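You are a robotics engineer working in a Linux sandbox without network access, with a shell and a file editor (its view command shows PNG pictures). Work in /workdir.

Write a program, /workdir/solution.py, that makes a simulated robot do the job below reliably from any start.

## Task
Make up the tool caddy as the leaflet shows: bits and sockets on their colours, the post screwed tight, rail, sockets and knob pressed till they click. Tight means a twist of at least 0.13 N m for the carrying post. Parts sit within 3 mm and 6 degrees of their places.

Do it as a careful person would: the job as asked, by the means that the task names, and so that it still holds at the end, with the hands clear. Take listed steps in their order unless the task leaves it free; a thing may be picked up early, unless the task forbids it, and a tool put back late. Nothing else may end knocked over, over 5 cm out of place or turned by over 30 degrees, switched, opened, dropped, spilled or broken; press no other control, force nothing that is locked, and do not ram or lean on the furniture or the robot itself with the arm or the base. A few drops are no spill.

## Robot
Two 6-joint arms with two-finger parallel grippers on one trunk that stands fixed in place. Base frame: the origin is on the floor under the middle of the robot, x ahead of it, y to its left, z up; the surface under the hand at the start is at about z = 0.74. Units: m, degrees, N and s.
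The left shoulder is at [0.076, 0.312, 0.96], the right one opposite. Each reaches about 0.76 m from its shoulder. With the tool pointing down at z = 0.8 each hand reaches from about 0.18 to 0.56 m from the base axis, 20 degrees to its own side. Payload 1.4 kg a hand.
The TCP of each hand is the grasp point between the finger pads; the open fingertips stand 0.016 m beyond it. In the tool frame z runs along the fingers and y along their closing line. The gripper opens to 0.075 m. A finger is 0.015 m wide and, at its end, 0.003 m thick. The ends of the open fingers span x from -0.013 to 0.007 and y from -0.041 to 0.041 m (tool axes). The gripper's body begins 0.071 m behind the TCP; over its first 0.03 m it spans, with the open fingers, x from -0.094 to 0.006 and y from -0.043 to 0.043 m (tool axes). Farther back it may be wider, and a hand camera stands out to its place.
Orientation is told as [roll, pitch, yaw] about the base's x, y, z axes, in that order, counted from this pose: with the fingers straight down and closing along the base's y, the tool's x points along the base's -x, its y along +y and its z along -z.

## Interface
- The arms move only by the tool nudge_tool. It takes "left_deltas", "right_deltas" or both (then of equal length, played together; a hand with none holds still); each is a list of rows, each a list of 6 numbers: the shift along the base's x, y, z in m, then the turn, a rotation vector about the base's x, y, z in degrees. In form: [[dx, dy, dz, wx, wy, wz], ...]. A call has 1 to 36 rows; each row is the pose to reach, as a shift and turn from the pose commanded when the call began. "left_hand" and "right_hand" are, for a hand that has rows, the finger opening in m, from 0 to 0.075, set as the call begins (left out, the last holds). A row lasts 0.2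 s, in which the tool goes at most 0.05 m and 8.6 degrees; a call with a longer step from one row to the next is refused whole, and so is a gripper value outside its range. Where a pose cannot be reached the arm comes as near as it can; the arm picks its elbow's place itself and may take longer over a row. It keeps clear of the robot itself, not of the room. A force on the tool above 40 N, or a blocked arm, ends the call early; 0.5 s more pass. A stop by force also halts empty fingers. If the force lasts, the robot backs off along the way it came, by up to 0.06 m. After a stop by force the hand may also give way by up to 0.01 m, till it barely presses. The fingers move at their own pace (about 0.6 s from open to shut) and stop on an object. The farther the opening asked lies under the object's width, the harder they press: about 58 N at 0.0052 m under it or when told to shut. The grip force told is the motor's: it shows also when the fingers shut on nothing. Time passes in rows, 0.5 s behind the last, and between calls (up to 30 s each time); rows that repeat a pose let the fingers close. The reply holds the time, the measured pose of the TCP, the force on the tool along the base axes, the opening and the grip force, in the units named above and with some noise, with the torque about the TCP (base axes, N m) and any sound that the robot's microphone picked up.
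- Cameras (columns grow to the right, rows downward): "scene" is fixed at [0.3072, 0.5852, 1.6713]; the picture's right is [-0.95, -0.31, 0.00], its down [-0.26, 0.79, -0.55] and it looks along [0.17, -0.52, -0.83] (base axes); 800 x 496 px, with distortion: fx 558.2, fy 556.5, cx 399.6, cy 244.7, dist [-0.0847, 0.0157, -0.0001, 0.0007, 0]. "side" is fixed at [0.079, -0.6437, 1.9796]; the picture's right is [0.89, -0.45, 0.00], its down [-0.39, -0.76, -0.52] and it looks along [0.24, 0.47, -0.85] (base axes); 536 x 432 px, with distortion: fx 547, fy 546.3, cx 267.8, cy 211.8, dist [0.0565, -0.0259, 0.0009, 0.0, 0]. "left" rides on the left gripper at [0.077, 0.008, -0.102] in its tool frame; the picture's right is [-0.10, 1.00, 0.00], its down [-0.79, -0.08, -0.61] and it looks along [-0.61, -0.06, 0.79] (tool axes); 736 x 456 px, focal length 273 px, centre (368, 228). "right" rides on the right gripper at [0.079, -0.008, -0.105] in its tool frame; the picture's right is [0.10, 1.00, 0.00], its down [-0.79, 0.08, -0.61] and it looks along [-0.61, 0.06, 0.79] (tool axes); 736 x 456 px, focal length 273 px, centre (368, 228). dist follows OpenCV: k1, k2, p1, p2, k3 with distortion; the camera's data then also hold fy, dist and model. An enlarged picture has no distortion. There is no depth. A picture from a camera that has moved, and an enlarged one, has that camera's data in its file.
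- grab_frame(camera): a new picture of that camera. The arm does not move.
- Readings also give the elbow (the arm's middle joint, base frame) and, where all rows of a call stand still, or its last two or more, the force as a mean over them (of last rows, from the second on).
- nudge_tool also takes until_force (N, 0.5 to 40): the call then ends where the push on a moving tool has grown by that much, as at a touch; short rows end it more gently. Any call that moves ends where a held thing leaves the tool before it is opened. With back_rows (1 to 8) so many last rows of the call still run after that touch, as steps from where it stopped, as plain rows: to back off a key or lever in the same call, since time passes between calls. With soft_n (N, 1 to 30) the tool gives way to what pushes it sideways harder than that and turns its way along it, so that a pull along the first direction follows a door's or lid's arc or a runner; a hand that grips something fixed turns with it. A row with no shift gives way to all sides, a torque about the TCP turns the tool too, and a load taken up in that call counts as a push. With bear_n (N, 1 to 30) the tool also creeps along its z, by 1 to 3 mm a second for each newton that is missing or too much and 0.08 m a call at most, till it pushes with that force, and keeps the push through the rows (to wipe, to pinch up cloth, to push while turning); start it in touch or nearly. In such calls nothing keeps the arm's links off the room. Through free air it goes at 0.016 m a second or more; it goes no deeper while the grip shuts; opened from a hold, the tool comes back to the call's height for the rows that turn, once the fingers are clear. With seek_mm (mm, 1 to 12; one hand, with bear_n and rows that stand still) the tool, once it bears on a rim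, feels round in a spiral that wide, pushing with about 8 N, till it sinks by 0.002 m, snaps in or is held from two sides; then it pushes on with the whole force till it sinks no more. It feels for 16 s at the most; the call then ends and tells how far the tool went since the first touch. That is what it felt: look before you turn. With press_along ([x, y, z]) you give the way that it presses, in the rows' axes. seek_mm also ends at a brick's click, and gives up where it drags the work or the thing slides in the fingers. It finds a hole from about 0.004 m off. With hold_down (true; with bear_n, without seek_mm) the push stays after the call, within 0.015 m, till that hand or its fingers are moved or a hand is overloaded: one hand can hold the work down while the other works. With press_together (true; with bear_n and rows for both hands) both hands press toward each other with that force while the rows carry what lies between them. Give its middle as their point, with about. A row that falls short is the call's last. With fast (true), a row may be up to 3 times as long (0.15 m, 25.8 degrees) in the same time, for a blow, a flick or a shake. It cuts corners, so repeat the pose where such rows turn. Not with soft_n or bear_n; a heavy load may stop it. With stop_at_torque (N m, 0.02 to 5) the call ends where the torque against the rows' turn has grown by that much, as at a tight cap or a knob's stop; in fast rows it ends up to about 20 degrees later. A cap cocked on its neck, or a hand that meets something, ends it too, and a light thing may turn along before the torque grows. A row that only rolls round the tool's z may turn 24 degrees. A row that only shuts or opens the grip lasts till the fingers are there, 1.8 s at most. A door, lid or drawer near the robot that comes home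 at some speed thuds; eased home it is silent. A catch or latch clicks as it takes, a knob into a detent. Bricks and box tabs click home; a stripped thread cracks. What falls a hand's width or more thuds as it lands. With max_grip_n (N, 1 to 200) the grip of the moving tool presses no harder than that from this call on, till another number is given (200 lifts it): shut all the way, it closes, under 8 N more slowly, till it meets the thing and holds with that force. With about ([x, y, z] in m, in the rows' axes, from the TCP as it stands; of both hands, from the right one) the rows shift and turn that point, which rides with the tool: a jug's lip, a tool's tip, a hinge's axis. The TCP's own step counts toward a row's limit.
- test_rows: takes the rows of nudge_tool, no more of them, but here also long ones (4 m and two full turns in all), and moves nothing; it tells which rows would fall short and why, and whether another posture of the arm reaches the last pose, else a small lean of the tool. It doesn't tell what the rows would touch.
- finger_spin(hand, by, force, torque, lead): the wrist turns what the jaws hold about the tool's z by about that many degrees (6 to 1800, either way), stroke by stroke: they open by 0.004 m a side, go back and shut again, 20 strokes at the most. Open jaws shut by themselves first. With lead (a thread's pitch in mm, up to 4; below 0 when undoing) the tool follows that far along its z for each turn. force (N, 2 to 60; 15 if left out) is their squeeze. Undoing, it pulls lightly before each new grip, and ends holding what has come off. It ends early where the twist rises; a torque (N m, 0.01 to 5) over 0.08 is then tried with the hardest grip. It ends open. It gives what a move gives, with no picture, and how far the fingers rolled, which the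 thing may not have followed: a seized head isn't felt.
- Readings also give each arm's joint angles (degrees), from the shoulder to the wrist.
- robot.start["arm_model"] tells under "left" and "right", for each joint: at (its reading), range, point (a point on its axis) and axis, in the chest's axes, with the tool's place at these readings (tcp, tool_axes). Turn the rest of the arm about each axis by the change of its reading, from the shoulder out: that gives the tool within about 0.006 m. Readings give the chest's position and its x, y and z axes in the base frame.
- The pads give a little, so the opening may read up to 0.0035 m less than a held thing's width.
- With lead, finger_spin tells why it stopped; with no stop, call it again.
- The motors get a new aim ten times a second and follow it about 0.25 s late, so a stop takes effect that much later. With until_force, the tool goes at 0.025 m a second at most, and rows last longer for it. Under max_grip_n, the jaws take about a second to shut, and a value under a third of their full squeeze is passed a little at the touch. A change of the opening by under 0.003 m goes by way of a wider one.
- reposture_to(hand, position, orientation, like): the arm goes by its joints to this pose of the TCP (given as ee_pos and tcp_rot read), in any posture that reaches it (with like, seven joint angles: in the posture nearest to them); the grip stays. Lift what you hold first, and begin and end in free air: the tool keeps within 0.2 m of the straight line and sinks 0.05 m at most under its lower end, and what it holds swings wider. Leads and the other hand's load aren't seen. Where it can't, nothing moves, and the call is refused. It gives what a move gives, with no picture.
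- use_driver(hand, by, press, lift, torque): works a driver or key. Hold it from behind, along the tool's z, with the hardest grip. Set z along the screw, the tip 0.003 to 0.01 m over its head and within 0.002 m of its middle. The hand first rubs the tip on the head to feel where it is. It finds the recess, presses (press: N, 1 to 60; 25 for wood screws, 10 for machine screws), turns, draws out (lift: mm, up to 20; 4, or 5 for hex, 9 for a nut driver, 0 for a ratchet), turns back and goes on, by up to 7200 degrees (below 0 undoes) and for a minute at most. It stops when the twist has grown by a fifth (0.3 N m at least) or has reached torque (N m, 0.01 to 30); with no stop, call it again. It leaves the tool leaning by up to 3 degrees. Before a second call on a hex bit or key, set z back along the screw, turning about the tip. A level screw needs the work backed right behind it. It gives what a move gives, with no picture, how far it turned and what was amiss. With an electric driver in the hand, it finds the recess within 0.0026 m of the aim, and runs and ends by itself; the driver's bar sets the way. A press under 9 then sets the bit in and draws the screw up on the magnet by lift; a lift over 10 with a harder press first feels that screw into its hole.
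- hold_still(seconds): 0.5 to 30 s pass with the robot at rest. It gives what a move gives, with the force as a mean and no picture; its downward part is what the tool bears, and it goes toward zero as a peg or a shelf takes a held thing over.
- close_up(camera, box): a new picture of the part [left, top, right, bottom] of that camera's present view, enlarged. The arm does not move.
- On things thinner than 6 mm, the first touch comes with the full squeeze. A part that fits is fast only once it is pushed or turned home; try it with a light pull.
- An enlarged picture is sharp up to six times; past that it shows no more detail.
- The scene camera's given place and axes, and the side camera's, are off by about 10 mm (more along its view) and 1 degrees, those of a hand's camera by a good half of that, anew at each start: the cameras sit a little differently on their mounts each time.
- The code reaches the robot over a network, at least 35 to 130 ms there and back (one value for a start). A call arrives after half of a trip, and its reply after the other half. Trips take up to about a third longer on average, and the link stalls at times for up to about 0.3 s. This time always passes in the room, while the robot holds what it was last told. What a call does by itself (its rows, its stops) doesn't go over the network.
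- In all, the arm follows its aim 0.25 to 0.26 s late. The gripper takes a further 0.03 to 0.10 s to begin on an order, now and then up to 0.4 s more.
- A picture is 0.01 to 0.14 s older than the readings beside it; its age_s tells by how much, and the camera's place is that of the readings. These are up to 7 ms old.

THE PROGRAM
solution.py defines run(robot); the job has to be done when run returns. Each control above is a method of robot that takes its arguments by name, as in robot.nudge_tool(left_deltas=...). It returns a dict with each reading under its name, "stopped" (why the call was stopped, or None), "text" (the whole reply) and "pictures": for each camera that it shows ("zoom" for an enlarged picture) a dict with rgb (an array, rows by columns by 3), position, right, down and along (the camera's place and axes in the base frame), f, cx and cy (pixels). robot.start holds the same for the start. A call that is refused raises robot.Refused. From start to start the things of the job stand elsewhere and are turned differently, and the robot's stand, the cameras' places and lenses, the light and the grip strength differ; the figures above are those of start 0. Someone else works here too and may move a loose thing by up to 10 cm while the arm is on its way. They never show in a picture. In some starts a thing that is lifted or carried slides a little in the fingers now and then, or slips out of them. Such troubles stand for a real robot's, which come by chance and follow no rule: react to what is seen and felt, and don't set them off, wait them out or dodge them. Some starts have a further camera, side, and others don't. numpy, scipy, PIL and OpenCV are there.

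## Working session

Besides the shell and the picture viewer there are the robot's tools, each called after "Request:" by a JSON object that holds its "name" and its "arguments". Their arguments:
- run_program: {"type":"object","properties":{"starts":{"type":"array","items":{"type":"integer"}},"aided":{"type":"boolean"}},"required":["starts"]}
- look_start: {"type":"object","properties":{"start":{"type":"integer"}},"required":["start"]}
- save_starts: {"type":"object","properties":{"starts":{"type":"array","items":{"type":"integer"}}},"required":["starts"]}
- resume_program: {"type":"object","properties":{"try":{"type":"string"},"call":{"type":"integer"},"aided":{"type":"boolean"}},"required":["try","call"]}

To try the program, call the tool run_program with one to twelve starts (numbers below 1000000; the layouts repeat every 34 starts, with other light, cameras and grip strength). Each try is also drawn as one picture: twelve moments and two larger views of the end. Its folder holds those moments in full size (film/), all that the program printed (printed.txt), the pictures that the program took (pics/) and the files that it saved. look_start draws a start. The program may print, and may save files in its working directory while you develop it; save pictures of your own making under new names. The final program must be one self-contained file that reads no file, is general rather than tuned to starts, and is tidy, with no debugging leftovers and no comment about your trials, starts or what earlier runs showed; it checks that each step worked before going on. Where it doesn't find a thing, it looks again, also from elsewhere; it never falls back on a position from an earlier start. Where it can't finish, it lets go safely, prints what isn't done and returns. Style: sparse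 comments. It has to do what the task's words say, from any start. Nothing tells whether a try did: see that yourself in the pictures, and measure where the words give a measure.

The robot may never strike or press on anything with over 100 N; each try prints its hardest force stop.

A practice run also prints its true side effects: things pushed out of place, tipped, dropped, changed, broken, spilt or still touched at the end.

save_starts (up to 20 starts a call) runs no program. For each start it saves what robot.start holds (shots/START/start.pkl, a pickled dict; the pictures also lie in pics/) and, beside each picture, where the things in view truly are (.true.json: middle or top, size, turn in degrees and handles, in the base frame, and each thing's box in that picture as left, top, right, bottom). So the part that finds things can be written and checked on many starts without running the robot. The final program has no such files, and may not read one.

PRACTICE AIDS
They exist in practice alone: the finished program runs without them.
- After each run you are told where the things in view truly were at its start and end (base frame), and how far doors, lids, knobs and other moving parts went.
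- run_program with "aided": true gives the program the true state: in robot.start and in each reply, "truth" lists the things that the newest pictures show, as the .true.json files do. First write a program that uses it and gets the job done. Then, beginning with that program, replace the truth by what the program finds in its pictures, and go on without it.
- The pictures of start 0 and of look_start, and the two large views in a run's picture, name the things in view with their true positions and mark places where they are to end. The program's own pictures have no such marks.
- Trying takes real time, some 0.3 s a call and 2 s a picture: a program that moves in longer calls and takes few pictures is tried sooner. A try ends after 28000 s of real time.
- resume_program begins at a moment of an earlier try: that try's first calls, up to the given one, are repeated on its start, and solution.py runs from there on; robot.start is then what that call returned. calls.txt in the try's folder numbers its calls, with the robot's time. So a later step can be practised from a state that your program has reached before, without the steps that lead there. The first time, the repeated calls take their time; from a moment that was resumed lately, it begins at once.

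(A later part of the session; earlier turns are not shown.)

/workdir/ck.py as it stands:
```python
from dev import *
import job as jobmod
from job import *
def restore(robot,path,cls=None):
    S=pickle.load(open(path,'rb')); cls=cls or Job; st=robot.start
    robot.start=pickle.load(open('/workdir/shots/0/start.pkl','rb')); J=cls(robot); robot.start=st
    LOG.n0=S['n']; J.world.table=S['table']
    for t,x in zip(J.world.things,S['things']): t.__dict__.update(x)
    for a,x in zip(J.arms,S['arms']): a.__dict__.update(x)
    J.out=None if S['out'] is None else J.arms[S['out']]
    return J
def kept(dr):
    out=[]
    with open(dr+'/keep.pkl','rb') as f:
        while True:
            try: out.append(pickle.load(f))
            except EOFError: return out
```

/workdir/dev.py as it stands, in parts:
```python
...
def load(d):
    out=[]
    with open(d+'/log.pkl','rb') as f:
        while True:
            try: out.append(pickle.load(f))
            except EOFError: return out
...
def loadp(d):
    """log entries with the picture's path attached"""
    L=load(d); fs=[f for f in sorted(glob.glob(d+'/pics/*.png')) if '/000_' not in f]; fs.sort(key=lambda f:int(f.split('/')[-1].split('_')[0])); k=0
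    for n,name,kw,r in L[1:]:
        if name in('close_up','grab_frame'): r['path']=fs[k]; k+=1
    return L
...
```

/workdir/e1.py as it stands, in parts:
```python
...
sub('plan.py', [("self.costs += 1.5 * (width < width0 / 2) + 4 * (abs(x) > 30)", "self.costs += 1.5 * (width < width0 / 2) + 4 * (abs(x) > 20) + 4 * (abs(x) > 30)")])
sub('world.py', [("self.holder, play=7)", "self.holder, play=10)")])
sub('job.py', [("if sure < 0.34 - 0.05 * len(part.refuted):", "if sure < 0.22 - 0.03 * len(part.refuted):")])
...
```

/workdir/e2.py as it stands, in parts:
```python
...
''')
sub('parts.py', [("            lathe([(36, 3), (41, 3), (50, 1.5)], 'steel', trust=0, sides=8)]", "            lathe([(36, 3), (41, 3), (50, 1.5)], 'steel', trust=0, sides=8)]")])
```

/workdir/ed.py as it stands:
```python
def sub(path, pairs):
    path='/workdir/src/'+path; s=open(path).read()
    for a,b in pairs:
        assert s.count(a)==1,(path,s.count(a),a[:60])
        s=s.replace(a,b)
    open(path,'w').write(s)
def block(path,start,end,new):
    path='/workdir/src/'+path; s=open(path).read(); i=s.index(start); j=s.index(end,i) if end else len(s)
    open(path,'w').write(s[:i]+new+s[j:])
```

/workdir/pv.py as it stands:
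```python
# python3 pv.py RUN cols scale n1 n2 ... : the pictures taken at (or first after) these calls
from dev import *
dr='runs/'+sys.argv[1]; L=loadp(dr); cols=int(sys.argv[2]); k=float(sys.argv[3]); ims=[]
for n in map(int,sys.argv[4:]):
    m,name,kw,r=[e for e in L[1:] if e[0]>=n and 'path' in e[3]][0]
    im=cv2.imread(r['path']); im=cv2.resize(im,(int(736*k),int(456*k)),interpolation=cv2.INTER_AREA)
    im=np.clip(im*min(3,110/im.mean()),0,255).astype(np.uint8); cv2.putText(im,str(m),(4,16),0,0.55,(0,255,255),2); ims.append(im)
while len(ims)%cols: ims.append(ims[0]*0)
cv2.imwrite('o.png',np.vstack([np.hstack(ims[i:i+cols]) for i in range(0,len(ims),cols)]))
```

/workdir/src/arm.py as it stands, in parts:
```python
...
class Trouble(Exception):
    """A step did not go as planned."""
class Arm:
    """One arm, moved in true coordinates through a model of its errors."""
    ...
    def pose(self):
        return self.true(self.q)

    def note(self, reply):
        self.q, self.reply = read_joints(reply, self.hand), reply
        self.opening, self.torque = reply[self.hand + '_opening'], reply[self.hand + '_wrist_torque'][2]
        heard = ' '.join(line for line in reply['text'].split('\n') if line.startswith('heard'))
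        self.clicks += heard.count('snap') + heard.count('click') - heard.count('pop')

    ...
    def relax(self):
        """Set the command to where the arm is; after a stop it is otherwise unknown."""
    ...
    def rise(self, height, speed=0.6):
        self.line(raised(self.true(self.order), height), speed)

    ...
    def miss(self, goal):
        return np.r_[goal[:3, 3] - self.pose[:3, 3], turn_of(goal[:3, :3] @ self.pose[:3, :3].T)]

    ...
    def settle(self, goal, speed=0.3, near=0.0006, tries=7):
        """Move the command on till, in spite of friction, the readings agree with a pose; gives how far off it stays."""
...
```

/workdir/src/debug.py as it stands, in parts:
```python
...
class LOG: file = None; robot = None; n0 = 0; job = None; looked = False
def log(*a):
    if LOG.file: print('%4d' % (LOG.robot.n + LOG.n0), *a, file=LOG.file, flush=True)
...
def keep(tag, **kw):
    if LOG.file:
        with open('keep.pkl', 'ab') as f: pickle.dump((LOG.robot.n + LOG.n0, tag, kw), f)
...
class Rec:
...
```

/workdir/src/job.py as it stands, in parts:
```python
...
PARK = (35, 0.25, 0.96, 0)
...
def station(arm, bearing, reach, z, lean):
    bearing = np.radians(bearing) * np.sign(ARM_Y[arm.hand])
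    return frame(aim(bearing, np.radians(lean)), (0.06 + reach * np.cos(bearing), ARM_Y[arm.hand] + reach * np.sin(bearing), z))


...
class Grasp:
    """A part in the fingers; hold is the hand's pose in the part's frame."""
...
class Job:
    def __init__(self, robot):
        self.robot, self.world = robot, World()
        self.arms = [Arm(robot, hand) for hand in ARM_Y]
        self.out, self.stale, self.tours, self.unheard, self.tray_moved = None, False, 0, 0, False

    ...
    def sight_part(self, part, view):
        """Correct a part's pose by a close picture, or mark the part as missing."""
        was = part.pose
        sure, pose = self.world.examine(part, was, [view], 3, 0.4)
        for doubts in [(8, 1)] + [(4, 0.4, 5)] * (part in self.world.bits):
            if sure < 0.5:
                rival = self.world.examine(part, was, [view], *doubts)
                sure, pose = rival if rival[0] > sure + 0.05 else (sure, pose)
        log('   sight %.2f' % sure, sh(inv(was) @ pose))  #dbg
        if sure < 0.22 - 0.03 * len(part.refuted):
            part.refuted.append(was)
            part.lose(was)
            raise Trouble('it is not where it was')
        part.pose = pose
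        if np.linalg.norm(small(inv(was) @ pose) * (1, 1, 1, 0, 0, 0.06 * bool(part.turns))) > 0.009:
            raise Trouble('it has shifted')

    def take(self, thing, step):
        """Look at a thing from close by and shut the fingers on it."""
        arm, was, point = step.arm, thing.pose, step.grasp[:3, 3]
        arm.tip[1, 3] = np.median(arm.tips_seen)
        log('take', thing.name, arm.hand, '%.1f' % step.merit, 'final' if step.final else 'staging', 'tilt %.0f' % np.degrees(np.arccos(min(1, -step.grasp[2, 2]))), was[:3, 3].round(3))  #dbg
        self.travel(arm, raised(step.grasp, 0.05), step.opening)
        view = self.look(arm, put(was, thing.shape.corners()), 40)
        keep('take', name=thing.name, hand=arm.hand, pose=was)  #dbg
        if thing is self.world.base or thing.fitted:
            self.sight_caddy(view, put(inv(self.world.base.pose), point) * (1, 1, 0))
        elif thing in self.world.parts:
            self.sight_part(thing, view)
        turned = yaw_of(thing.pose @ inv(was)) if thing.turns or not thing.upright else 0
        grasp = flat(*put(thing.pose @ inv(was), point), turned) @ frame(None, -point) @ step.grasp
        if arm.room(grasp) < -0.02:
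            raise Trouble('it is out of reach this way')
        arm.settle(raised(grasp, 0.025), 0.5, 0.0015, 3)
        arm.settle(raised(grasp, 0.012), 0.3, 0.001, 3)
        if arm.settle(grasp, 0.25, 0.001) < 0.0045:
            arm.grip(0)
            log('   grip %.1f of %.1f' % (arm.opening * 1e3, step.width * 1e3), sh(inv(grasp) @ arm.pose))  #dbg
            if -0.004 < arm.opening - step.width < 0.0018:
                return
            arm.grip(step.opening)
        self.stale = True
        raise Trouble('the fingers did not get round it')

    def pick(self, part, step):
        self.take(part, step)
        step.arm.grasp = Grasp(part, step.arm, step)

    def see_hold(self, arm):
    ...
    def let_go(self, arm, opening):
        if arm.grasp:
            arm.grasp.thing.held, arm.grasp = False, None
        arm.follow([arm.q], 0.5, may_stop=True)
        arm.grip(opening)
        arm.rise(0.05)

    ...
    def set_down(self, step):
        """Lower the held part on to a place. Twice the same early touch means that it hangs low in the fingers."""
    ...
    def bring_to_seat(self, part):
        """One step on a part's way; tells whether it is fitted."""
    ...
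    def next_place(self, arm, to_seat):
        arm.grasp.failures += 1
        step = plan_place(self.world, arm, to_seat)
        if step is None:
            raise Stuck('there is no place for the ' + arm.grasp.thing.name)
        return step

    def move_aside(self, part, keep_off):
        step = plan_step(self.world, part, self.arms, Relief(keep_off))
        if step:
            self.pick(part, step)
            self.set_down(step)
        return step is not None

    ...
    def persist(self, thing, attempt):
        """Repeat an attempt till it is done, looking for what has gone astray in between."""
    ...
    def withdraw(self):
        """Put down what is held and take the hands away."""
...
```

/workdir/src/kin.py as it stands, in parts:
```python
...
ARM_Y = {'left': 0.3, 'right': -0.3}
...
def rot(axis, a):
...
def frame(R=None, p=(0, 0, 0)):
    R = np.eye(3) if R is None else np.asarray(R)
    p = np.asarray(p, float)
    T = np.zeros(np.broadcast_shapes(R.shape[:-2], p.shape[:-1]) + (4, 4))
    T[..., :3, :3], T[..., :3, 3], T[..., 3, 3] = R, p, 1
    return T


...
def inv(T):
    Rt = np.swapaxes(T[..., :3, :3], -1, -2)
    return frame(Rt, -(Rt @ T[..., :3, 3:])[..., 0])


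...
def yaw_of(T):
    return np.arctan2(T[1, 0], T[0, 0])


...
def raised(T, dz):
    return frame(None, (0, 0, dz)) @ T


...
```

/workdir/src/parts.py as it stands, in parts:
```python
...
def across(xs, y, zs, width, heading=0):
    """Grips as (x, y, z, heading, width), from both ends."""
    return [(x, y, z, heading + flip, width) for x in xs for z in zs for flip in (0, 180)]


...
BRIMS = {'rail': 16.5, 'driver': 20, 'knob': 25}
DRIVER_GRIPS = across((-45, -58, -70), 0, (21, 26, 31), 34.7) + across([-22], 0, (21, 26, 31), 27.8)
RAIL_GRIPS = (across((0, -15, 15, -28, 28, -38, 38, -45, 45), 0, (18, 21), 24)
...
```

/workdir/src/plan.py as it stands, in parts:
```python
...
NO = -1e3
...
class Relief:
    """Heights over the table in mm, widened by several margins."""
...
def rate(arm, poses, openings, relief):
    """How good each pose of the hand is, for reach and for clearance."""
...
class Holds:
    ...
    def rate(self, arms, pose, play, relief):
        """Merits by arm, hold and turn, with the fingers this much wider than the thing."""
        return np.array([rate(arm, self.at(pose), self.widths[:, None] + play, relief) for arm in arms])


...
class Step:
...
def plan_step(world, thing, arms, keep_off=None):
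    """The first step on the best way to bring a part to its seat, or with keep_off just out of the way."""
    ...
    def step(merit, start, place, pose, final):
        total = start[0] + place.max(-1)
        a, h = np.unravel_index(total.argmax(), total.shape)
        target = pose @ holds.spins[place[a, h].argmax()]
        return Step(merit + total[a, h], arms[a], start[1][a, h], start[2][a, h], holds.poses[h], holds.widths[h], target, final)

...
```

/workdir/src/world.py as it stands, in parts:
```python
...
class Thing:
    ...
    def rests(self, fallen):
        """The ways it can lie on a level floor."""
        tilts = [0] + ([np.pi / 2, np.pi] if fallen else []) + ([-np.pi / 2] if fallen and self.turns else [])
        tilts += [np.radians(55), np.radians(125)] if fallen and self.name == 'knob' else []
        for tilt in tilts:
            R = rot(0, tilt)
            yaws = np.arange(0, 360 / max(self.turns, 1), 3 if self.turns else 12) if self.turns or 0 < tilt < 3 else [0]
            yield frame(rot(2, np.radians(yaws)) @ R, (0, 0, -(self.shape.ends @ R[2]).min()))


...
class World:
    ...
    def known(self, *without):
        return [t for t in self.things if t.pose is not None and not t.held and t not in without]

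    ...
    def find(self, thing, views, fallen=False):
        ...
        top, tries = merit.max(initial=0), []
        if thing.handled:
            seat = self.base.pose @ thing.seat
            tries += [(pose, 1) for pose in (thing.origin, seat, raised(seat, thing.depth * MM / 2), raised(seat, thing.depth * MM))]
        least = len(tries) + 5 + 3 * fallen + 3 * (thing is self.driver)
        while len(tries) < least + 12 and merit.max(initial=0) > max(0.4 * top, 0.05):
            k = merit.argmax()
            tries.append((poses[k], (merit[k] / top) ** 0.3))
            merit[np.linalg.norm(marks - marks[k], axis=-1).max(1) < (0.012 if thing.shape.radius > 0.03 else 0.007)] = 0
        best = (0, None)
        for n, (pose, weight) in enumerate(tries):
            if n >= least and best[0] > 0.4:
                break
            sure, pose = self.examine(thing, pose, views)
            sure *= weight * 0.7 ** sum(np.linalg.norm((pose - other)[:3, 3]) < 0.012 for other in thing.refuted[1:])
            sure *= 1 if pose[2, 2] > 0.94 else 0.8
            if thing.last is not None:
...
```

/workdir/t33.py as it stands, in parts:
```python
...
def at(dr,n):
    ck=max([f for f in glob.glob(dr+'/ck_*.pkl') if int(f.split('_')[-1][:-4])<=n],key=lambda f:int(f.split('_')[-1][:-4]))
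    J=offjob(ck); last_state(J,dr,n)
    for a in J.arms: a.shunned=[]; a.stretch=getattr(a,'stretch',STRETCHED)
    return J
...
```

```bash
cd /workdir; cat > e_.py <<'E'
from ed import *
sub('world.py',[("thing.shape.radius > 0.03 else","thing.shape.radius > 0.035 else"),
("""        tilts = [0] + ([np.pi / 2, np.pi] if fallen else [])""","""        fallen = fallen and self.name != 'driver'
        tilts = [0] + ([np.pi / 2, np.pi] if fallen else [])""")])
sub('parts.py',[("DRIVER_GRIPS = across((-45, -58, -70), 0, (21, 26, 31), 34.7) + across([-22], 0, (21, 26, 31), 27.8)","DRIVER_GRIPS = across((-45, -58, -70, -30), 0, (21, 26, 31), 34.7)")])
sub('job.py',[("if sure < 0.22 - 0.03 * len(part.refuted):","if sure < (0.13 if part is self.world.driver else 0.22) - 0.03 * len(part.refuted):"),
("if -0.004 < arm.opening - step.width < 0.0018:","if (-0.007 if thing is self.world.driver else -0.004) < arm.opening - step.width < 0.0018:"),
("""        step.arm.grasp = Grasp(part, step.arm, step)
""","""        if part is self.world.driver and step.arm.opening < step.width - 0.002 and self.rolls < 6:
            self.roll_flat(part, step)
            raise Trouble('it lay on a side of its handle')
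        step.arm.grasp = Grasp(part, step.arm, step)

    def roll_flat(self, part, step):
        \"\"\"Turn a gripped part a little about its length, each time the other way, and let it settle.\"\"\"
        arm, axis = step.arm, frame(part.pose[:3, :3], part.middle)
        self.rolls += 1
        rolls = np.radians([16, 12, 9]) * (-1) ** self.rolls
        goals = raised(axis @ frame(rot(0, rolls)) @ inv(axis) @ arm.pose, 0.007)
        clear = rate(arm, goals, step.opening, Relief(self.world.known(part))) > NO / 2
        try:
            if clear.any():
                arm.rise(0.008, 0.3)
                arm.settle(goals[clear.argmax()], near=0.001, tries=3)
        finally:
            self.let_go(arm, step.opening)
"""),
("self.out, self.stale, self.tours, self.unheard, self.tray_moved = None, False, 0, 0, False","self.out, self.stale, self.tray_moved = None, False, False\n        self.tours = self.unheard = self.rolls = 0")])
E
python3 e_.py; cat src/debug.py; grep -n "def raised" -A3 src/kin.py; cat build.py; grep -n "driver" runs/037_start130/*.txt | grep -v dbg.txt | cut -c1-250 | head; ls runs/037_start130 | head -30
```

```text
import numpy as np, pickle, time
from kin import *
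np.set_printoptions(precision=4, suppress=True, linewidth=170)
class LOG: file = None; robot = None; n0 = 0; job = None; looked = False
def log(*a):
    if LOG.file: print('%4d' % (LOG.robot.n + LOG.n0), *a, file=LOG.file, flush=True)
def sh(T): return (small(T) * np.repeat([1e3, 57.3], 3)).round(1)
def keep(tag, **kw):
    if LOG.file:
        with open('keep.pkl', 'ab') as f: pickle.dump((LOG.robot.n + LOG.n0, tag, kw), f)
def checkpoint(J, tag=''):
    if not LOG.file: return
    n = J.robot.n + LOG.n0
    S = dict(n=n, table=J.world.table, things=[{k: v for k, v in t.__dict__.items() if k in ('pose', 'fitted', 'handled', 'refuted', 'last', 'fast', 'origin')} for t in J.world.things],
             out=J.arms.index(J.out) if J.out else None, arms=[{k: v for k, v in a.__dict__.items() if k not in ('robot', 'reply', 'grasp')} for a in J.arms])
    pickle.dump(S, open(f'ck_{n}.pkl', 'wb')); log('==', tag, 't=%.0f' % max(a.reply['clock'] for a in J.arms), 'cpu=%.0f' % time.process_time(), 'MB=%d' % (__import__('resource').getrusage(0).ru_maxrss / 1000))
class Rec:
    def __init__(s, robot):
        s._r = robot; s.start = robot.start; s.Refused = robot.Refused; s.n = 0; s._f = open('log.pkl', 'wb'); s._put('start', {}, robot.start)
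        LOG.file = open('dbg.txt', 'w'); LOG.robot = s; s.truth = robot.start.get('truth')
    def _put(s, name, kw, r):
        d = {k: v for k, v in r.items() if k != 'pictures'}
        d['pictures'] = {c: {k: v for k, v in p.items() if k != 'rgb'} for c, p in r.get('pictures', {}).items()}
        pickle.dump((s.n, name, kw, d), s._f); s._f.flush()
    def __getattr__(s, name):
        def call(**kw):
            if LOG.looked and LOG.job: keep('state', poses=[t.pose for t in LOG.job.world.things], errors=[a.errors for a in LOG.job.arms], grasps=[a.grasp and (a.grasp.thing.name, a.grasp.hold) for a in LOG.job.arms])
            LOG.looked = name == 'close_up'
            r = getattr(s._r, name)(**kw); s.n += 1; s._put(name, kw, r); return r
        return call
69:def raised(T, dz):
70-    return frame(None, (0, 0, dz)) @ T
71-
72-
# python3 build.py final | dev [MODE] [extra.py]
import re, sys
final = sys.argv[1] == 'final'
out = []
for name in ['kin'] + ['debug'] * (not final) + ['arm', 'shapes', 'parts', 'vision', 'calib', 'world', 'plan', 'job']:
    lines = [l for l in open(f'/workdir/src/{name}.py').read().split('\n') if not re.match(r'(import|from) ', l) and not (final and l.endswith('#dbg'))]
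    out.append('\n'.join(lines).strip('\n'))
head = '''"""Makes up the tool caddy: calibrates the arms on the base, finds each part with the hand cameras and fits it."""
import copy

import cv2
import numpy as np
from scipy.optimize import linear_sum_assignment
from scipy.spatial import ConvexHull
from scipy.spatial.transform import Rotation as Rot

'''
if not final:
    head = "import os; os.environ['OMP_NUM_THREADS'] = os.environ['OPENBLAS_NUM_THREADS'] = '1'\n" + head + "import pickle, time\nMODE = %r\n" % (sys.argv[2] if len(sys.argv) > 2 else '')
    if sys.argv[-1].endswith('.py'): out.append(open(sys.argv[-1]).read())
open('/workdir/solution.py', 'w').write(head + '\n\n\n'.join(out) + '\n')
runs/037_start130/printed.txt:1:driver: it slipped out of the fingers
runs/037_start130/printed.txt:2:driver: it has slid in the fingers
runs/037_start130/printed.txt:3:driver: it is not where it was
runs/037_start130/printed.txt:4:driver: it is not where it was
runs/037_start130/printed.txt:5:driver: it is not where it was
runs/037_start130/printed.txt:6:Stopping: the driver cannot be put in place
runs/037_start130/printed.txt:7:Not done: driver, post, knob, rail, red socket, orange socket, yellow socket, green socket, blue socket, purple socket, holder, red bit, orange bit, yellow bit, green bit, blue bit, purple bit, white bit, black bit
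calls.txt
ck_354.pkl
ck_381.pkl
ck_63.pkl
dbg.txt
film
film.png
keep.pkl
log.pkl
pics
printed.txt
solution.py
```

```bash
cd /workdir; cat x20.py; cat t33.py | head -30; sed -n 430,436p runs/037_start130/calls.txt | cut -c1-140
```

```text
def run(robot):
    global STRETCH
    robot = Rec(robot); J = Job(robot); LOG.job = J
    J.survey(); checkpoint(J, 'survey')
    R = Relief(J.world.known(), 32)
    for arm in J.arms:
      try:
        best = None
        for b in range(-40, 41, 5):
            for r in (0.6, 0.63, 0.66):
                T = station(arm, b, r, TABLE + 0.03, 68)
                if R.under(put(T, HAND), 32).max() == 0 and arm.room(T) > 0.05 and arm.room(raised(T, 0.08)) > 0.02 and abs(T[1, 3]) < 0.55: best = b, r
        best = 21, 0.685
        if best is None: continue
        def go(T):
            arm.line(T, 0.3, rest=1, may_stop=True); P = arm.pose; th = np.arccos(-P[2, 2])
            log('EXP cmd %.1f z %.1f lean %.1f r %.1f e %.2f' % ((T[2, 3] - TABLE) * 1e3, (P[2, 3] - TABLE) * 1e3, np.degrees(th), 1e3 * np.hypot(P[0, 3] - 0.06, P[1, 3] - ARM_Y[arm.hand]), arm.q[2] - BEND),
                'cube %.1f' % ((put(P, Shape(camera_solids()).solids[0])[:, 2].min() - TABLE) * 1e3), arm.reply[arm.hand + '_wrist_force'], [l[:100] for l in arm.reply['text'].split('\n') if 'leant' in l or 'reach' in l])
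        J.travel(arm, station(arm, *best, TABLE + 0.09, 68), 0.03)
        for z in range(66, 33, -3): go(station(arm, *best, TABLE + z * MM, 68))
        arm.rise(0.05); J.park()
        T = station(arm, 20, 0.69, 0.86, 58); J.travel(arm, T, 0.03)
        keepS = STRETCH; STRETCH = 0.02
        for r in (0.70, 0.706, 0.71, 0.712, 0.714, 0.716, 0.70): go(station(arm, 20, r, 0.83, 58))
        STRETCH = keepS; J.park()
      except Trouble as t: log('EXP trouble', t)
from t13 import *
import plan
def last_state(J,dr,n):
    f=open(dr+'/keep.pkl','rb'); best=None
    while True:
        try: m,tag,kw=pickle.load(f)
        except EOFError: break
        if tag=='state' and m<=n: best=kw
    for t,p in zip(J.world.things,best['poses']): t.pose=p
def at(dr,n):
    ck=max([f for f in glob.glob(dr+'/ck_*.pkl') if int(f.split('_')[-1][:-4])<=n],key=lambda f:int(f.split('_')[-1][:-4]))
    J=offjob(ck); last_state(J,dr,n)
    for a in J.arms: a.shunned=[]; a.stretch=getattr(a,'stretch',STRETCHED)
    return J
if __name__=='__main__':
    J=at('runs/036_start130',203); W,arms=J.world,J.arms; p=W.post
    holds=Holds(p); poses=holds.at(p.pose)[LEANS.index(0)]; a=arms[1]
    tr=turning_room(W,arms)[1]; k=np.argsort(-tr)[:4]
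    print(W.base.pose[:3,3],tr[k],a.room(poses[k]),a.room(raised(poses[k],.06)),rate(a,poses[k],.0386,Relief(W.known())))
    J=at('runs/036_start128',650); W,arms=J.world,J.arms; p=W.sockets[-1]
    print(p.pose.round(3), [(t.name,t.pose[:2,3].round(3)) for t in W.known() if np.linalg.norm(t.pose[:2,3]-p.pose[:2,3])<.3])
    holds=Holds(p); relief,bare=Relief(W.known()),Relief(W.known(p))
    m=pick_options(p,holds,arms,relief,bare,False)[0]; print(m.max(1), [(i,round(m[1,i],1)) for i in np.flatnonzero(m[1]>-500)])
    P=holds.at(p.pose); r=arms[1].room(P.reshape(-1,4,4)).reshape(P.shape[:2]); print(r.max(1)[-40:].round(2))
430 574.4 s close_up
431 576.3 s nudge_tool
432 576.3 s close_up
433 607.9 s nudge_tool
434 611.2 s nudge_tool
435 611.2 s close_up
436 612.6 s nudge_tool
```

```bash
cd /workdir; cat > xr.py <<'E'
def resumed(robot, dr, n, m):
    import glob
    dr = '/workdir/runs/' + dr
    S = pickle.load(open(max([f for f in glob.glob(dr + '/ck_*.pkl') if int(f.split('_')[-1][:-4]) <= n], key=lambda f: int(f.split('_')[-1][:-4])), 'rb'))
    def init(a, robot, hand):
        a.__dict__.update(S['arms'][list(ARM_Y).index(hand)]); a.robot = robot; a.grasp = None; a.note(robot.start); a.relax()
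    Arm.__init__ = init
    robot = Rec(robot); LOG.n0 = n; J = Job(robot); LOG.job = J; J.world.table = S['table']
    for t, d in zip(J.world.things, S['things']): t.__dict__.update(d)
    f = open(dr + '/keep.pkl', 'rb')
    while True:
        try: k, tag, kw = pickle.load(f)
        except EOFError: break
        if tag == 'state' and k <= m: best = kw
    for t, p in zip(J.world.things, best['poses']): t.pose = p
    J.out = max(J.arms, key=lambda a: np.linalg.norm(a.miss(station(a, *PARK))[:3]))
    return J
E
cat xr.py > x21.py; cat >> x21.py <<'E'
def run(robot):
    J = resumed(robot, '037_start130', 431, 432); d = J.world.driver; d.handled = True; d.origin = d.pose
    try: J.persist(d, lambda: J.bring_to_seat(d))
    except Stuck as e: print(e)
    J.withdraw()
E
python3 build.py dev '' x21.py; python3 -c "import solution"
```

```text
(no output)
```

Request:
{"name": "resume_program", "arguments": {"try": "037_start130", "call": 431, "aided": true}}

```text
start 130: the program ran to its end; ended at 612 s after 28 calls; force stops 0; side effects: none; picture: runs/038_start130/film.png
truly, at the start (base frame, m): caddy base middle [0.502, -0.117, 0.757], turned -91.0 degrees; bit holder middle [0.312, 0.059, 0.75], turned 114.0 degrees; red ringed bit middle [0.453, 0.144, 0.769], turned -86.0 degrees; orange ringed bit middle [0.495, 0.183, 0.769], turned -86.0 degrees; yellow ringed bit middle [0.446, 0.252, 0.769], turned -86.0 degrees; green ringed bit middle [0.493, 0.219, 0.769], turned -86.0 degrees; blue ringed bit middle [0.498, 0.147, 0.769], turned -86.0 degrees; purple ringed bit middle [0.448, 0.216, 0.769], turned -86.0 degrees; white ringed bit middle [0.49, 0.255, 0.769], turned -86.0 degrees; black ringed bit middle [0.45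, 0.18, 0.769], turned -86.0 degrees; pocket level middle [0.702, 0.24, 0.751], turned -146.0 degrees; bit driver middle [0.428, -0.451, 0.758], turned -178.0 degrees; socket rail middle [0.518, -0.319, 0.753], turned 0.0 degrees; red ringed socket middle [0.615, -0.402, 0.758], turned -65.0 degrees; orange ringed socket middle [0.567, -0.572, 0.754], turned 79.0 degrees; yellow ringed socket middle [0.548, -0.36, 0.758], turned -54.0 degrees
truly, at the end (base frame, m): caddy base middle [0.437, -0.124, 0.757], turned -94.0 degrees; bit holder middle [0.312, 0.018, 0.75], turned 58.0 degrees; red ringed bit middle [0.453, 0.144, 0.769], turned -86.0 degrees; orange ringed bit middle [0.495, 0.183, 0.769], turned -86.0 degrees; yellow ringed bit middle [0.446, 0.252, 0.769], turned -86.0 degrees; green ringed bit middle [0.493, 0.219, 0.769], turned -86.0 degrees; blue ringed bit middle [0.498, 0.147, 0.769], turned -86.0 degrees; purple ringed bit middle [0.448, 0.216, 0.769], turned -86.0 degrees; white ringed bit middle [0.49, 0.255, 0.769], turned -86.0 degrees; black ringed bit middle [0.45, 0.18, 0.769], turned -86.0 degrees; pocket level middle [0.469, -0.053, 0.767], turned 86.0 degrees; bit driver middle [0.505, -0.128, 0.769], turned 176.0 degrees; socket rail middle [0.518, -0.319, 0.753], turned 0.0 degrees; red ringed socket middle [0.615, -0.402, 0.758], turned -65.0 degrees; orange ringed socket middle [0.567, -0.572, 0.754], turned 79.0 degrees; yellow ringed socket middle [0.548, -0.36, 0.758], turned -54.0 degrees
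```

```bash
cd /workdir; cut -c1-140 runs/038_start130/dbg.txt
```

```text
 432 relax [ 0.1 -0.3 -0.1  0.  -0.1  0.1] None
 433 relax [-0.2  0.2  0.1 -0.  -0.   0.1] None
 433 take driver right -1.8 final tilt 2 [ 0.426 -0.442  0.745]
 436    sight 0.38 [-1.4 -0.5 -0.3  0.  -0.   0.1]
 438    settle 2 [-1.4  0.5  0.2] lead [-2.   0.5 -2.3]
 440    settle 2 [ 1.1 -0.5 -0.3] lead [ 0.6  0.1 -2.5]
 441    settle 1 [-0.9  0.3 -0.5] lead [-0.4  0.4 -3. ]
 442    grip 34.2 of 34.7 [-0.1  1.3 -0.   0.   0.1  0. ]
 446    held first 0.82
 446    held 0.85 161 [-0.6  0.1  0.3  0.1  0.7 -0.1]
 446    tip 0.4
 446    base 0.93 272 [ 2.3 -1.2  1.7 -0.3 -0.  -0.4]
 448    settle 2 [ 0.2 -0.8  1.5] lead [1.9 0.5 2.6]
 449    go [ 0.   0.  10.  -1.7] [ 1.5 -1.8  6.9 -0.3 -0.4 -0.3] 
 451    settle 2 [ 0.4 -0.1  1.3] lead [0.8 0.7 0.2]
 452    go [-0.  -0.6  0.  -3. ] [-0.8 -1.8  0.7 -0.1  0.1  0.1] 
 456    still moving
 458    base 0.94 273 [ 0.3  0.4  1.7 -0.3  0.   0. ]
 458    seated driver 0.49 [-1.1 -1.4  1.1  0.2  1.4 -0.1]
 458 == driver t=609 cpu=6 MB=126
```

```bash
cd /workdir; sed -i "s/431, 432/458, 459/; s/d.handled = True;/d.handled = True; d.pose = flat(0.322, -0.501, 0.74, yaw_of(d.pose)); d.held = False;/" x21.py; python3 build.py dev '' x21.py; sed -n 456,461p runs/037_start130/calls.txt; python3 - <<'E'
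from t33 import *
for n in (459,460,498,501):
    J=at('runs/037_start130',n); d=J.world.driver; print(n, None if d.pose is None else (d.pose[:3,3], np.degrees(yaw_of(d.pose))))
E
```

```text
456 643.3 s nudge_tool
457 644.3 s nudge_tool
458 645.7 s nudge_tool
459 647.2 s nudge_tool
460 647.3 s close_up
461 649.2 s nudge_tool
459 (array([ 0.4247, -0.4415,  0.7455]), np.float64(-87.23027544008814))
460 None
498 (array([ 0.3192, -0.4986,  0.7403]), np.float64(152.01442311495748))
501 None
```

```bash
cd /workdir; sed -i "s/458, 459/458, 498/; s/d.pose = flat(0.322, -0.501, 0.74, yaw_of(d.pose)); //" x21.py; cat x21.py | tail -5; python3 build.py dev '' x21.py
```

```text
def run(robot):
    J = resumed(robot, '037_start130', 458, 498); d = J.world.driver; d.handled = True; d.held = False; d.origin = d.pose
    try: J.persist(d, lambda: J.bring_to_seat(d))
    except Stuck as e: print(e)
    J.withdraw()
```

Request:
{"name": "resume_program", "arguments": {"try": "037_start130", "call": 458, "aided": true}}

```text
start 130: the program ran to its end; ended at 756 s after 70 calls; force stops 0; side effects: none; picture: runs/039_start130/film.png
truly, at the start (base frame, m): caddy base middle [0.502, -0.117, 0.757], turned -91.0 degrees; bit holder middle [0.312, 0.059, 0.75], turned 114.0 degrees; red ringed bit middle [0.453, 0.144, 0.769], turned -86.0 degrees; orange ringed bit middle [0.495, 0.183, 0.769], turned -86.0 degrees; yellow ringed bit middle [0.446, 0.252, 0.769], turned -86.0 degrees; green ringed bit middle [0.493, 0.219, 0.769], turned -86.0 degrees; blue ringed bit middle [0.498, 0.147, 0.769], turned -86.0 degrees; purple ringed bit middle [0.448, 0.216, 0.769], turned -86.0 degrees; white ringed bit middle [0.49, 0.255, 0.769], turned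 -86.0 degrees; black ringed bit middle [0.45, 0.18, 0.769], turned -86.0 degrees; pocket level middle [0.702, 0.24, 0.751], turned -146.0 degrees; bit driver middle [0.428, -0.451, 0.758], turned -178.0 degrees; socket rail middle [0.518, -0.319, 0.753], turned 0.0 degrees; red ringed socket middle [0.615, -0.402, 0.758], turned -65.0 degrees; orange ringed socket middle [0.567, -0.572, 0.754], turned 79.0 degrees; yellow ringed socket middle [0.548, -0.36, 0.758], turned -54.0 degrees
truly, at the end (base frame, m): caddy base middle [0.437, -0.124, 0.757], turned -94.0 degrees; bit holder middle [0.312, 0.018, 0.75], turned 58.0 degrees; red ringed bit middle [0.453, 0.144, 0.769], turned -86.0 degrees; orange ringed bit middle [0.495, 0.183, 0.769], turned -86.0 degrees; yellow ringed bit middle [0.446, 0.252, 0.769], turned -86.0 degrees; green ringed bit middle [0.493, 0.219, 0.769], turned -86.0 degrees; blue ringed bit middle [0.498, 0.147, 0.769], turned -86.0 degrees; purple ringed bit middle [0.448, 0.216, 0.769], turned -86.0 degrees; white ringed bit middle [0.49, 0.255, 0.769], turned -86.0 degrees; black ringed bit middle [0.45, 0.18, 0.769], turned -86.0 degrees; pocket level middle [0.469, -0.053, 0.767], turned 86.0 degrees; bit driver middle [0.505, -0.129, 0.769], turned -4.0 degrees; socket rail middle [0.519, -0.32, 0.753], turned 0.0 degrees; red ringed socket middle [0.615, -0.402, 0.758], turned -65.0 degrees; orange ringed socket middle [0.567, -0.572, 0.754], turned 79.0 degrees; yellow ringed socket middle [0.548, -0.36, 0.758], turned -54.0 degrees
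driver: it is not where it was
driver: it has shifted
```

```bash
cd /workdir; grep -v settle runs/039_start130/dbg.txt | cut -c1-140
```

```text
 459 relax [0. 0. 0. 0. 0. 0.] None
 460 relax [ 0.3 -0.   0.3 -0.   0.1  0. ] None
 460 take driver right -1.7 final tilt 16 [ 0.319 -0.499  0.74 ]
 462    sight 0.00 [-0.2  0.4  0.   0.   0.  -0.4]
 462 TROUBLE driver it is not where it was
 500 find base 0.89 [ 5.1 -0.3 -0.4 -0.2 -0.1 -0.4]
 500 tray 0.64
 500 tray 0.54
 500 leaflet 0.51
 500 block 0.59
 500 bits [0.2  0.5  0.35 0.33 0.43 0.42 0.38 0.31] [0.1  0.14 0.11 0.1  0.1  0.1  0.1  0.29]
 500 found holder 0.73 [-0.    -0.01   1.     0.302  0.022  0.742]
 500 found rail 0.50 [ 0.001 -0.004  1.     0.52  -0.309  0.745]
 500 found driver 0.24 [ 0.003 -0.003  1.     0.517 -0.29   0.747]
 500 found knob 0.68 [ 0.    -0.     1.     0.554 -0.442  0.742]
 500 found red socket 0.75 [-0.002  0.     1.     0.619 -0.388  0.745]
 500 found orange socket 0.74 [ 0.     0.001  1.     0.578 -0.56   0.74 ]
 500 found yellow socket 0.74 [-0.001 -0.001  1.     0.55  -0.348  0.745]
 500 found green socket 0.54 [ 0.    -0.     1.     0.317 -0.195  0.74 ]
 500 found blue socket 0.67 [ 0.001  0.     1.     0.311 -0.417  0.739]
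 500 found purple socket 0.72 [-0.001  0.     1.     0.643 -0.171  0.74 ]
 500 found post 0.59 [-0.001 -0.001  1.     0.595 -0.354  0.745]
 500 take driver right -1.6 final tilt 16 [ 0.517 -0.29   0.747]
 504    sight 0.52 [ 7.8 -3.2  4.5 -0.2  0.9  0.1]
 504 TROUBLE driver it has shifted
 504 take driver right -2.5 final tilt 17 [ 0.508 -0.291  0.751]
 506    sight 0.54 [ 0.2  0.   0.2  0.  -0.1  0.2]
 513    grip 34.1 of 34.7 [ 0.8 -0.3  1.1  0.1 -0.  -0. ]
 517    held first 0.76
 517    held 0.80 154 [ 0.8 -0.   1.4 -0.  -0.3  0.3]
 517    tip 0.6
 517    base 0.95 317 [-0.2 -0.6  0.8 -0.4 -0.   0.2]
 519    go [ 0.   0.  10.  -1.7] [ 0.2 -2.4  3.9 -0.2  0.1  0. ] 
 523    go [ 1.  -1.1  0.  -3. ] [ 1.2 -1.6 -0.3 -0.2  0.1 -0.1] 
 527    base 0.95 329 [ 0.2  0.4  0.7 -0.4 -0.  -0.1]
 527    seated driver 0.59 [ 0.4 -1.2 -0.3 -0.4  1.2 -0.2]
 527 == driver t=753 cpu=42 MB=445
```

```bash
cd /workdir; cat xr.py > x21.py; cat >> x21.py <<'E'
def run(robot):
    J = resumed(robot, '037_start130', 431, 432); d = J.world.driver; d.handled = True; d.origin = d.pose
    J.move_aside(d, [J.world.base])
    step = plan_step(J.world, d, J.arms); J.take(d, step); arm = step.arm; axis = frame(d.pose[:3, :3], d.middle)
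    goal = raised(axis @ frame(rot(0, np.radians(38))) @ inv(axis) @ arm.pose, 0.011)
    arm.rise(0.015, 0.3); arm.settle(goal, near=0.001, tries=3); J.let_go(arm, step.opening)
    try: J.persist(d, lambda: J.bring_to_seat(d))
    except Stuck as e: print(e)
    J.withdraw()
E
python3 build.py dev '' x21.py
```

```text
(no output)
```

Request:
{"name": "resume_program", "arguments": {"try": "037_start130", "call": 431, "aided": true}}

```text
start 130: the program crashed; ended at 595 s after 13 calls; force stops 0; side effects: none; picture: runs/040_start130/film.png
truly, at the start (base frame, m): caddy base middle [0.502, -0.117, 0.757], turned -91.0 degrees; bit holder middle [0.312, 0.059, 0.75], turned 114.0 degrees; red ringed bit middle [0.453, 0.144, 0.769], turned -86.0 degrees; orange ringed bit middle [0.495, 0.183, 0.769], turned -86.0 degrees; yellow ringed bit middle [0.446, 0.252, 0.769], turned -86.0 degrees; green ringed bit middle [0.493, 0.219, 0.769], turned -86.0 degrees; blue ringed bit middle [0.498, 0.147, 0.769], turned -86.0 degrees; purple ringed bit middle [0.448, 0.216, 0.769], turned -86.0 degrees; white ringed bit middle [0.49, 0.255, 0.769], turned -86.0 degrees; black ringed bit middle [0.45, 0.18, 0.769], turned -86.0 degrees; pocket level middle [0.702, 0.24, 0.751], turned -146.0 degrees; bit driver middle [0.428, -0.451, 0.758], turned -178.0 degrees; socket rail middle [0.518, -0.319, 0.753], turned 0.0 degrees; red ringed socket middle [0.615, -0.402, 0.758], turned -65.0 degrees; orange ringed socket middle [0.567, -0.572, 0.754], turned 79.0 degrees; yellow ringed socket middle [0.548, -0.36, 0.758], turned -54.0 degrees
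truly, at the end (base frame, m): caddy base middle [0.437, -0.124, 0.757], turned -94.0 degrees; bit holder middle [0.312, 0.018, 0.75], turned 58.0 degrees; red ringed bit middle [0.453, 0.144, 0.769], turned -86.0 degrees; orange ringed bit middle [0.495, 0.183, 0.769], turned -86.0 degrees; yellow ringed bit middle [0.446, 0.252, 0.769], turned -86.0 degrees; green ringed bit middle [0.493, 0.219, 0.769], turned -86.0 degrees; blue ringed bit middle [0.498, 0.147, 0.769], turned -86.0 degrees; purple ringed bit middle [0.448, 0.216, 0.769], turned -86.0 degrees; white ringed bit middle [0.49, 0.255, 0.769], turned -86.0 degrees; black ringed bit middle [0.45, 0.18, 0.769], turned -86.0 degrees; pocket level middle [0.469, -0.053, 0.767], turned 86.0 degrees; bit driver middle [0.377, -0.482, 0.757], turned 157.0 degrees; socket rail middle [0.518, -0.319, 0.753], turned 0.0 degrees; red ringed socket middle [0.615, -0.402, 0.758], turned -65.0 degrees; orange ringed socket middle [0.567, -0.572, 0.754], turned 79.0 degrees; yellow ringed socket middle [0.548, -0.36, 0.758], turned -54.0 degrees
Traceback (most recent call last):
  File "solution.py", line 2366, in run
    J.move_aside(d, [J.world.base])
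    ~~~~~~~~~~~~^^^^^^^^^^^^^^^^^^^
  File "solution.py", line 2213, in move_aside
    self.set_down(step)
    ~~~~~~~~~~~~~^^^^^^
  File "solution.py", line 2044, in set_down
    self.hover(arm, step.target, 0.035)
    ~~~~~~~~~~^^^^^^^^^^^^^^^^^^^^^^^^^
  File "solution.py", line 2035, in hover
    self.travel(arm, raised(target @ hold, height))
    ~~~~~~~~~~~^^^^^^^^^^^^^^^^^^^^^^^^^^^^^^^^^^^^
  File "solution.py", line 1841, in travel
    arm.follow(down[:1], 1.0 if grasp else 1.8, None if grasp else opening, 1)
    ~~~~~~~~~~^^^^^^^^^^^^^^^^^^^^^^^^^^^^^^^^^^^^^^^^^^^^^^^^^^^^^^^^^^^^^^^^
  File "solution.py", line 315, in follow
    stopped = self.play(part, opening, **options, **({'fast': True} if speed > 1 else {}))
  File "solution.py", line 286, in play
    raise Trouble('it slipped out of the fingers')
<run_path>.Trouble: it slipped out of the fingers
```

```bash
cd /workdir; grep -v "settle\|found [^d]" runs/040_start130/dbg.txt | cut -c1-140
```

```text
 432 relax [ 0.1 -0.3 -0.1  0.  -0.1  0.1] None
 433 relax [-0.2  0.2  0.1 -0.  -0.   0.1] None
 433 take driver right -3.2 staging tilt 2 [ 0.426 -0.442  0.745]
 436    sight 0.36 [-1.8 -1.  -0.2  0.  -0.  -0. ]
 441    grip 34.0 of 34.7 [ 0.7 -1.1  1.1  0.3 -0.1  0.2]
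 443 stop stopped in row 9 (right hand): the held thing left the tool; the commanded pose is now the
 444 relax [-0.6 -0.1 -0.2 -0.  -0.1 -0.1] None
```

```bash
cd /workdir; cat xr.py > x21.py; cat >> x21.py <<'E'
def run(robot):
    J = resumed(robot, '037_start130', 431, 432); d = J.world.driver; d.handled = True; d.origin = d.pose
    def spoil():
        if d.held: return J.set_down(J.next_place(J.arms[1], False))
        if d.pose[2, 3] > 0.7425: J.move_aside(d, [J.world.base]); return False
        step = plan_step(J.world, d, J.arms); J.take(d, step); arm = step.arm; axis = frame(d.pose[:3, :3], d.middle)
        if arm.opening < 0.0327: J.let_go(arm, step.opening); return True
        goal = raised(axis @ frame(rot(0, np.radians(38))) @ inv(axis) @ arm.pose, 0.011)
        arm.rise(0.015, 0.3); arm.settle(goal, near=0.001, tries=3); J.let_go(arm, step.opening); return True
    try: J.persist(d, spoil); log('SPOILT'); J.persist(d, lambda: J.bring_to_seat(d))
    except Stuck as e: print(e)
    J.withdraw()
E
python3 build.py dev '' x21.py
```

```text
(no output)
```

Request:
{"name": "resume_program", "arguments": {"try": "037_start130", "call": 431, "aided": true}}

```text
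start 130: the program ran to its end; ended at 658 s after 62 calls; force stops 0; side effects: none; picture: runs/041_start130/film.png
truly, at the start (base frame, m): caddy base middle [0.502, -0.117, 0.757], turned -91.0 degrees; bit holder middle [0.312, 0.059, 0.75], turned 114.0 degrees; red ringed bit middle [0.453, 0.144, 0.769], turned -86.0 degrees; orange ringed bit middle [0.495, 0.183, 0.769], turned -86.0 degrees; yellow ringed bit middle [0.446, 0.252, 0.769], turned -86.0 degrees; green ringed bit middle [0.493, 0.219, 0.769], turned -86.0 degrees; blue ringed bit middle [0.498, 0.147, 0.769], turned -86.0 degrees; purple ringed bit middle [0.448, 0.216, 0.769], turned -86.0 degrees; white ringed bit middle [0.49, 0.255, 0.769], turned -86.0 degrees; black ringed bit middle [0.45, 0.18, 0.769], turned -86.0 degrees; pocket level middle [0.702, 0.24, 0.751], turned -146.0 degrees; bit driver middle [0.428, -0.451, 0.758], turned -178.0 degrees; socket rail middle [0.518, -0.319, 0.753], turned 0.0 degrees; red ringed socket middle [0.615, -0.402, 0.758], turned -65.0 degrees; orange ringed socket middle [0.567, -0.572, 0.754], turned 79.0 degrees; yellow ringed socket middle [0.548, -0.36, 0.758], turned -54.0 degrees
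truly, at the end (base frame, m): caddy base middle [0.437, -0.124, 0.757], turned -94.0 degrees; bit holder middle [0.312, 0.018, 0.75], turned 58.0 degrees; red ringed bit middle [0.453, 0.144, 0.769], turned -86.0 degrees; orange ringed bit middle [0.495, 0.183, 0.769], turned -86.0 degrees; yellow ringed bit middle [0.446, 0.252, 0.769], turned -86.0 degrees; green ringed bit middle [0.493, 0.219, 0.769], turned -86.0 degrees; blue ringed bit middle [0.498, 0.147, 0.769], turned -86.0 degrees; purple ringed bit middle [0.448, 0.216, 0.769], turned -86.0 degrees; white ringed bit middle [0.49, 0.255, 0.769], turned -86.0 degrees; black ringed bit middle [0.45, 0.18, 0.769], turned -86.0 degrees; pocket level middle [0.469, -0.053, 0.767], turned 86.0 degrees; bit driver middle [0.506, -0.129, 0.769], turned 176.0 degrees; socket rail middle [0.518, -0.319, 0.753], turned 0.0 degrees; red ringed socket middle [0.615, -0.402, 0.758], turned -65.0 degrees; orange ringed socket middle [0.567, -0.572, 0.754], turned 79.0 degrees; yellow ringed socket middle [0.548, -0.36, 0.758], turned -54.0 degrees
driver: it has shifted
```

```bash
cd /workdir; grep -v "settle\|found [^d]\|tray\|leaflet\|block\|bits" runs/041_start130/dbg.txt | cut -c1-140
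```

```text
 432 relax [ 0.1 -0.3 -0.1  0.  -0.1  0.1] None
 433 relax [-0.2  0.2  0.1 -0.  -0.   0.1] None
 433 take driver right -3.2 staging tilt 2 [ 0.426 -0.442  0.745]
 436    sight 0.36 [-1.8 -1.  -0.2  0.  -0.   0. ]
 444    grip 34.2 of 34.7 [ 0.6 -0.6  1.6  0.2  0.2  0. ]
 448    held first 0.73
 448    held 0.73 172 [ 0.3  0.2 -0.  -0.  -0.2 -0.2]
 450    go [-0. -0. -4. -1.] [ 1.3  0.5  0.6 -0.   0.1 -0.1] 
 453 take driver right -1.4 final tilt 0 [ 0.341 -0.5    0.74 ]
 455    sight 0.35 [ 0.1 -0.8 -0.5  0.   0.  -0.7]
 460    grip 34.2 of 34.7 [ 0.2  0.6  0.7 -0.1  0.1  0.1]
 467 == driver t=624 cpu=7 MB=131
 467 SPOILT
 467 take driver right -1.8 final tilt 0 [ 0.341 -0.501  0.74 ]
 471    sight 0.39 [ 2.9  9.9 -0.1  0.  -0.1  2.3]
 471 TROUBLE driver it has shifted
 471 take driver right -3.1 final tilt 8 [ 0.349 -0.494  0.739]
 473    sight 0.34 [-1.1 -0.1 -0.1  0.  -0.   0.1]
 477    grip 34.1 of 34.7 [-0.  -0.2  0.7  0.3 -0.1 -0.1]
 481    held first 0.77
 481    held 0.78 144 [-0.8 -0.1 -2.3  0.1  2.1 -0. ]
 481    tip 0.1
 481    base 0.90 241 [ 2.5 -0.5  1.1 -0.3 -0.1 -0.4]
 484    go [ 0.   0.  10.  -1.7] [ 3.1 -1.1  6.2 -0.2 -0.8 -0.2] 
 488    go [ 0.8 -0.4  0.  -3. ] [ 1.7  0.1  0.4  0.1 -0.   0.1] 
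 492    base 0.91 241 [ 0.8 -0.1  1.7 -0.2 -0.1 -0.1]
 492    seated driver 0.49 [-1.1 -0.6  1.6  0.2  1.9  0. ]
 492 == driver t=655 cpu=11 MB=131
```

```bash
cd /workdir; python3 - <<'E'
from ov import *
L=loadp('runs/037_start130'); last=None
for e in L:
    for t in e[3].get('truth') or []:
        if 'driver' in t['name']:
            s=str({k:v for k,v in t.items() if k not in('name','box')})
            if s!=last: print(e[0],s[:330])
            last=s
E
python3 pv.py 037_start130 3 0.55 384 435 447 451 460 501
```

```text
0 {'centre': [0.428, -0.451, 0.758], 'size': [0.035, 0.205, 0.027], 'yaw': -178.0, 'tilt': 1, 'foot_top_z': [0.744, 0.773]}
391 {'centre': [0.427, -0.451, 0.758], 'size': [0.035, 0.205, 0.027], 'yaw': -178.0, 'tilt': 1, 'foot_top_z': [0.744, 0.773]}
392 {'centre': [0.422, -0.45, 0.759], 'size': [0.035, 0.205, 0.027], 'yaw': -179.0, 'tilt': 37, 'foot_top_z': [0.738, 0.78]}
393 {'centre': [0.423, -0.45, 0.759], 'size': [0.035, 0.205, 0.027], 'yaw': -179.0, 'tilt': 38, 'foot_top_z': [0.738, 0.781]}
443 {'centre': [0.421, -0.45, 0.76], 'size': [0.035, 0.205, 0.027], 'yaw': -180.0, 'tilt': 39, 'foot_top_z': [0.738, 0.781]}
444 {'centre': [0.416, -0.448, 0.824], 'size': [0.035, 0.205, 0.027], 'yaw': -179.0, 'tilt': 40, 'foot_top_z': [0.802, 0.846]}
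445 {'centre': [0.503, -0.124, 0.829], 'size': [0.035, 0.205, 0.027], 'yaw': 176.0, 'tilt': 39, 'foot_top_z': [0.807, 0.852]}
446 {'centre': [0.505, -0.123, 0.797], 'size': [0.035, 0.205, 0.027], 'yaw': 176.0, 'tilt': 39, 'foot_top_z': [0.775, 0.819]}
448 {'centre': [0.501, -0.125, 0.83], 'size': [0.035, 0.205, 0.027], 'yaw': 175.0, 'tilt': 40, 'foot_top_z': [0.807, 0.854]}
449 {'centre': [0.309, -0.501, 0.845], 'size': [0.035, 0.205, 0.027], 'yaw': 50.0, 'tilt': 40, 'foot_top_z': [0.805, 0.884]}
450 {'centre': [0.31, -0.502, 0.804], 'size': [0.035, 0.205, 0.027], 'yaw': 51.0, 'tilt': 40, 'foot_top_z': [0.766, 0.843]}
451 {'centre': [0.31, -0.501, 0.804], 'size': [0.035, 0.205, 0.027], 'yaw': 51.0, 'tilt': 40, 'foot_top_z': [0.766, 0.842]}
452 {'centre': [0.307, -0.501, 0.771], 'size': [0.035, 0.205, 0.027], 'yaw': 54.0, 'tilt': 39, 'foot_top_z': [0.738, 0.803]}
453 {'centre': [0.307, -0.501, 0.771], 'size': [0.035, 0.205, 0.027], 'yaw': 54.0, 'tilt': 39, 'foot_top_z': [0.739, 0.804]}
454 {'centre': [0.308, -0.501, 0.773], 'size': [0.035, 0.205, 0.027], 'yaw': 54.0, 'tilt': 39, 'foot_top_z': [0.742, 0.805]}
455 {'centre': [0.31, -0.503, 0.764], 'size': [0.035, 0.205, 0.027], 'yaw': 55.0, 'tilt': 39, 'foot_top_z': [0.733, 0.794]}
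457 {'centre': [0.311, -0.504, 0.755], 'size': [0.035, 0.205, 0.027], 'yaw': 59.0, 'tilt': 38, 'foot_top_z': [0.734, 0.777]}
```

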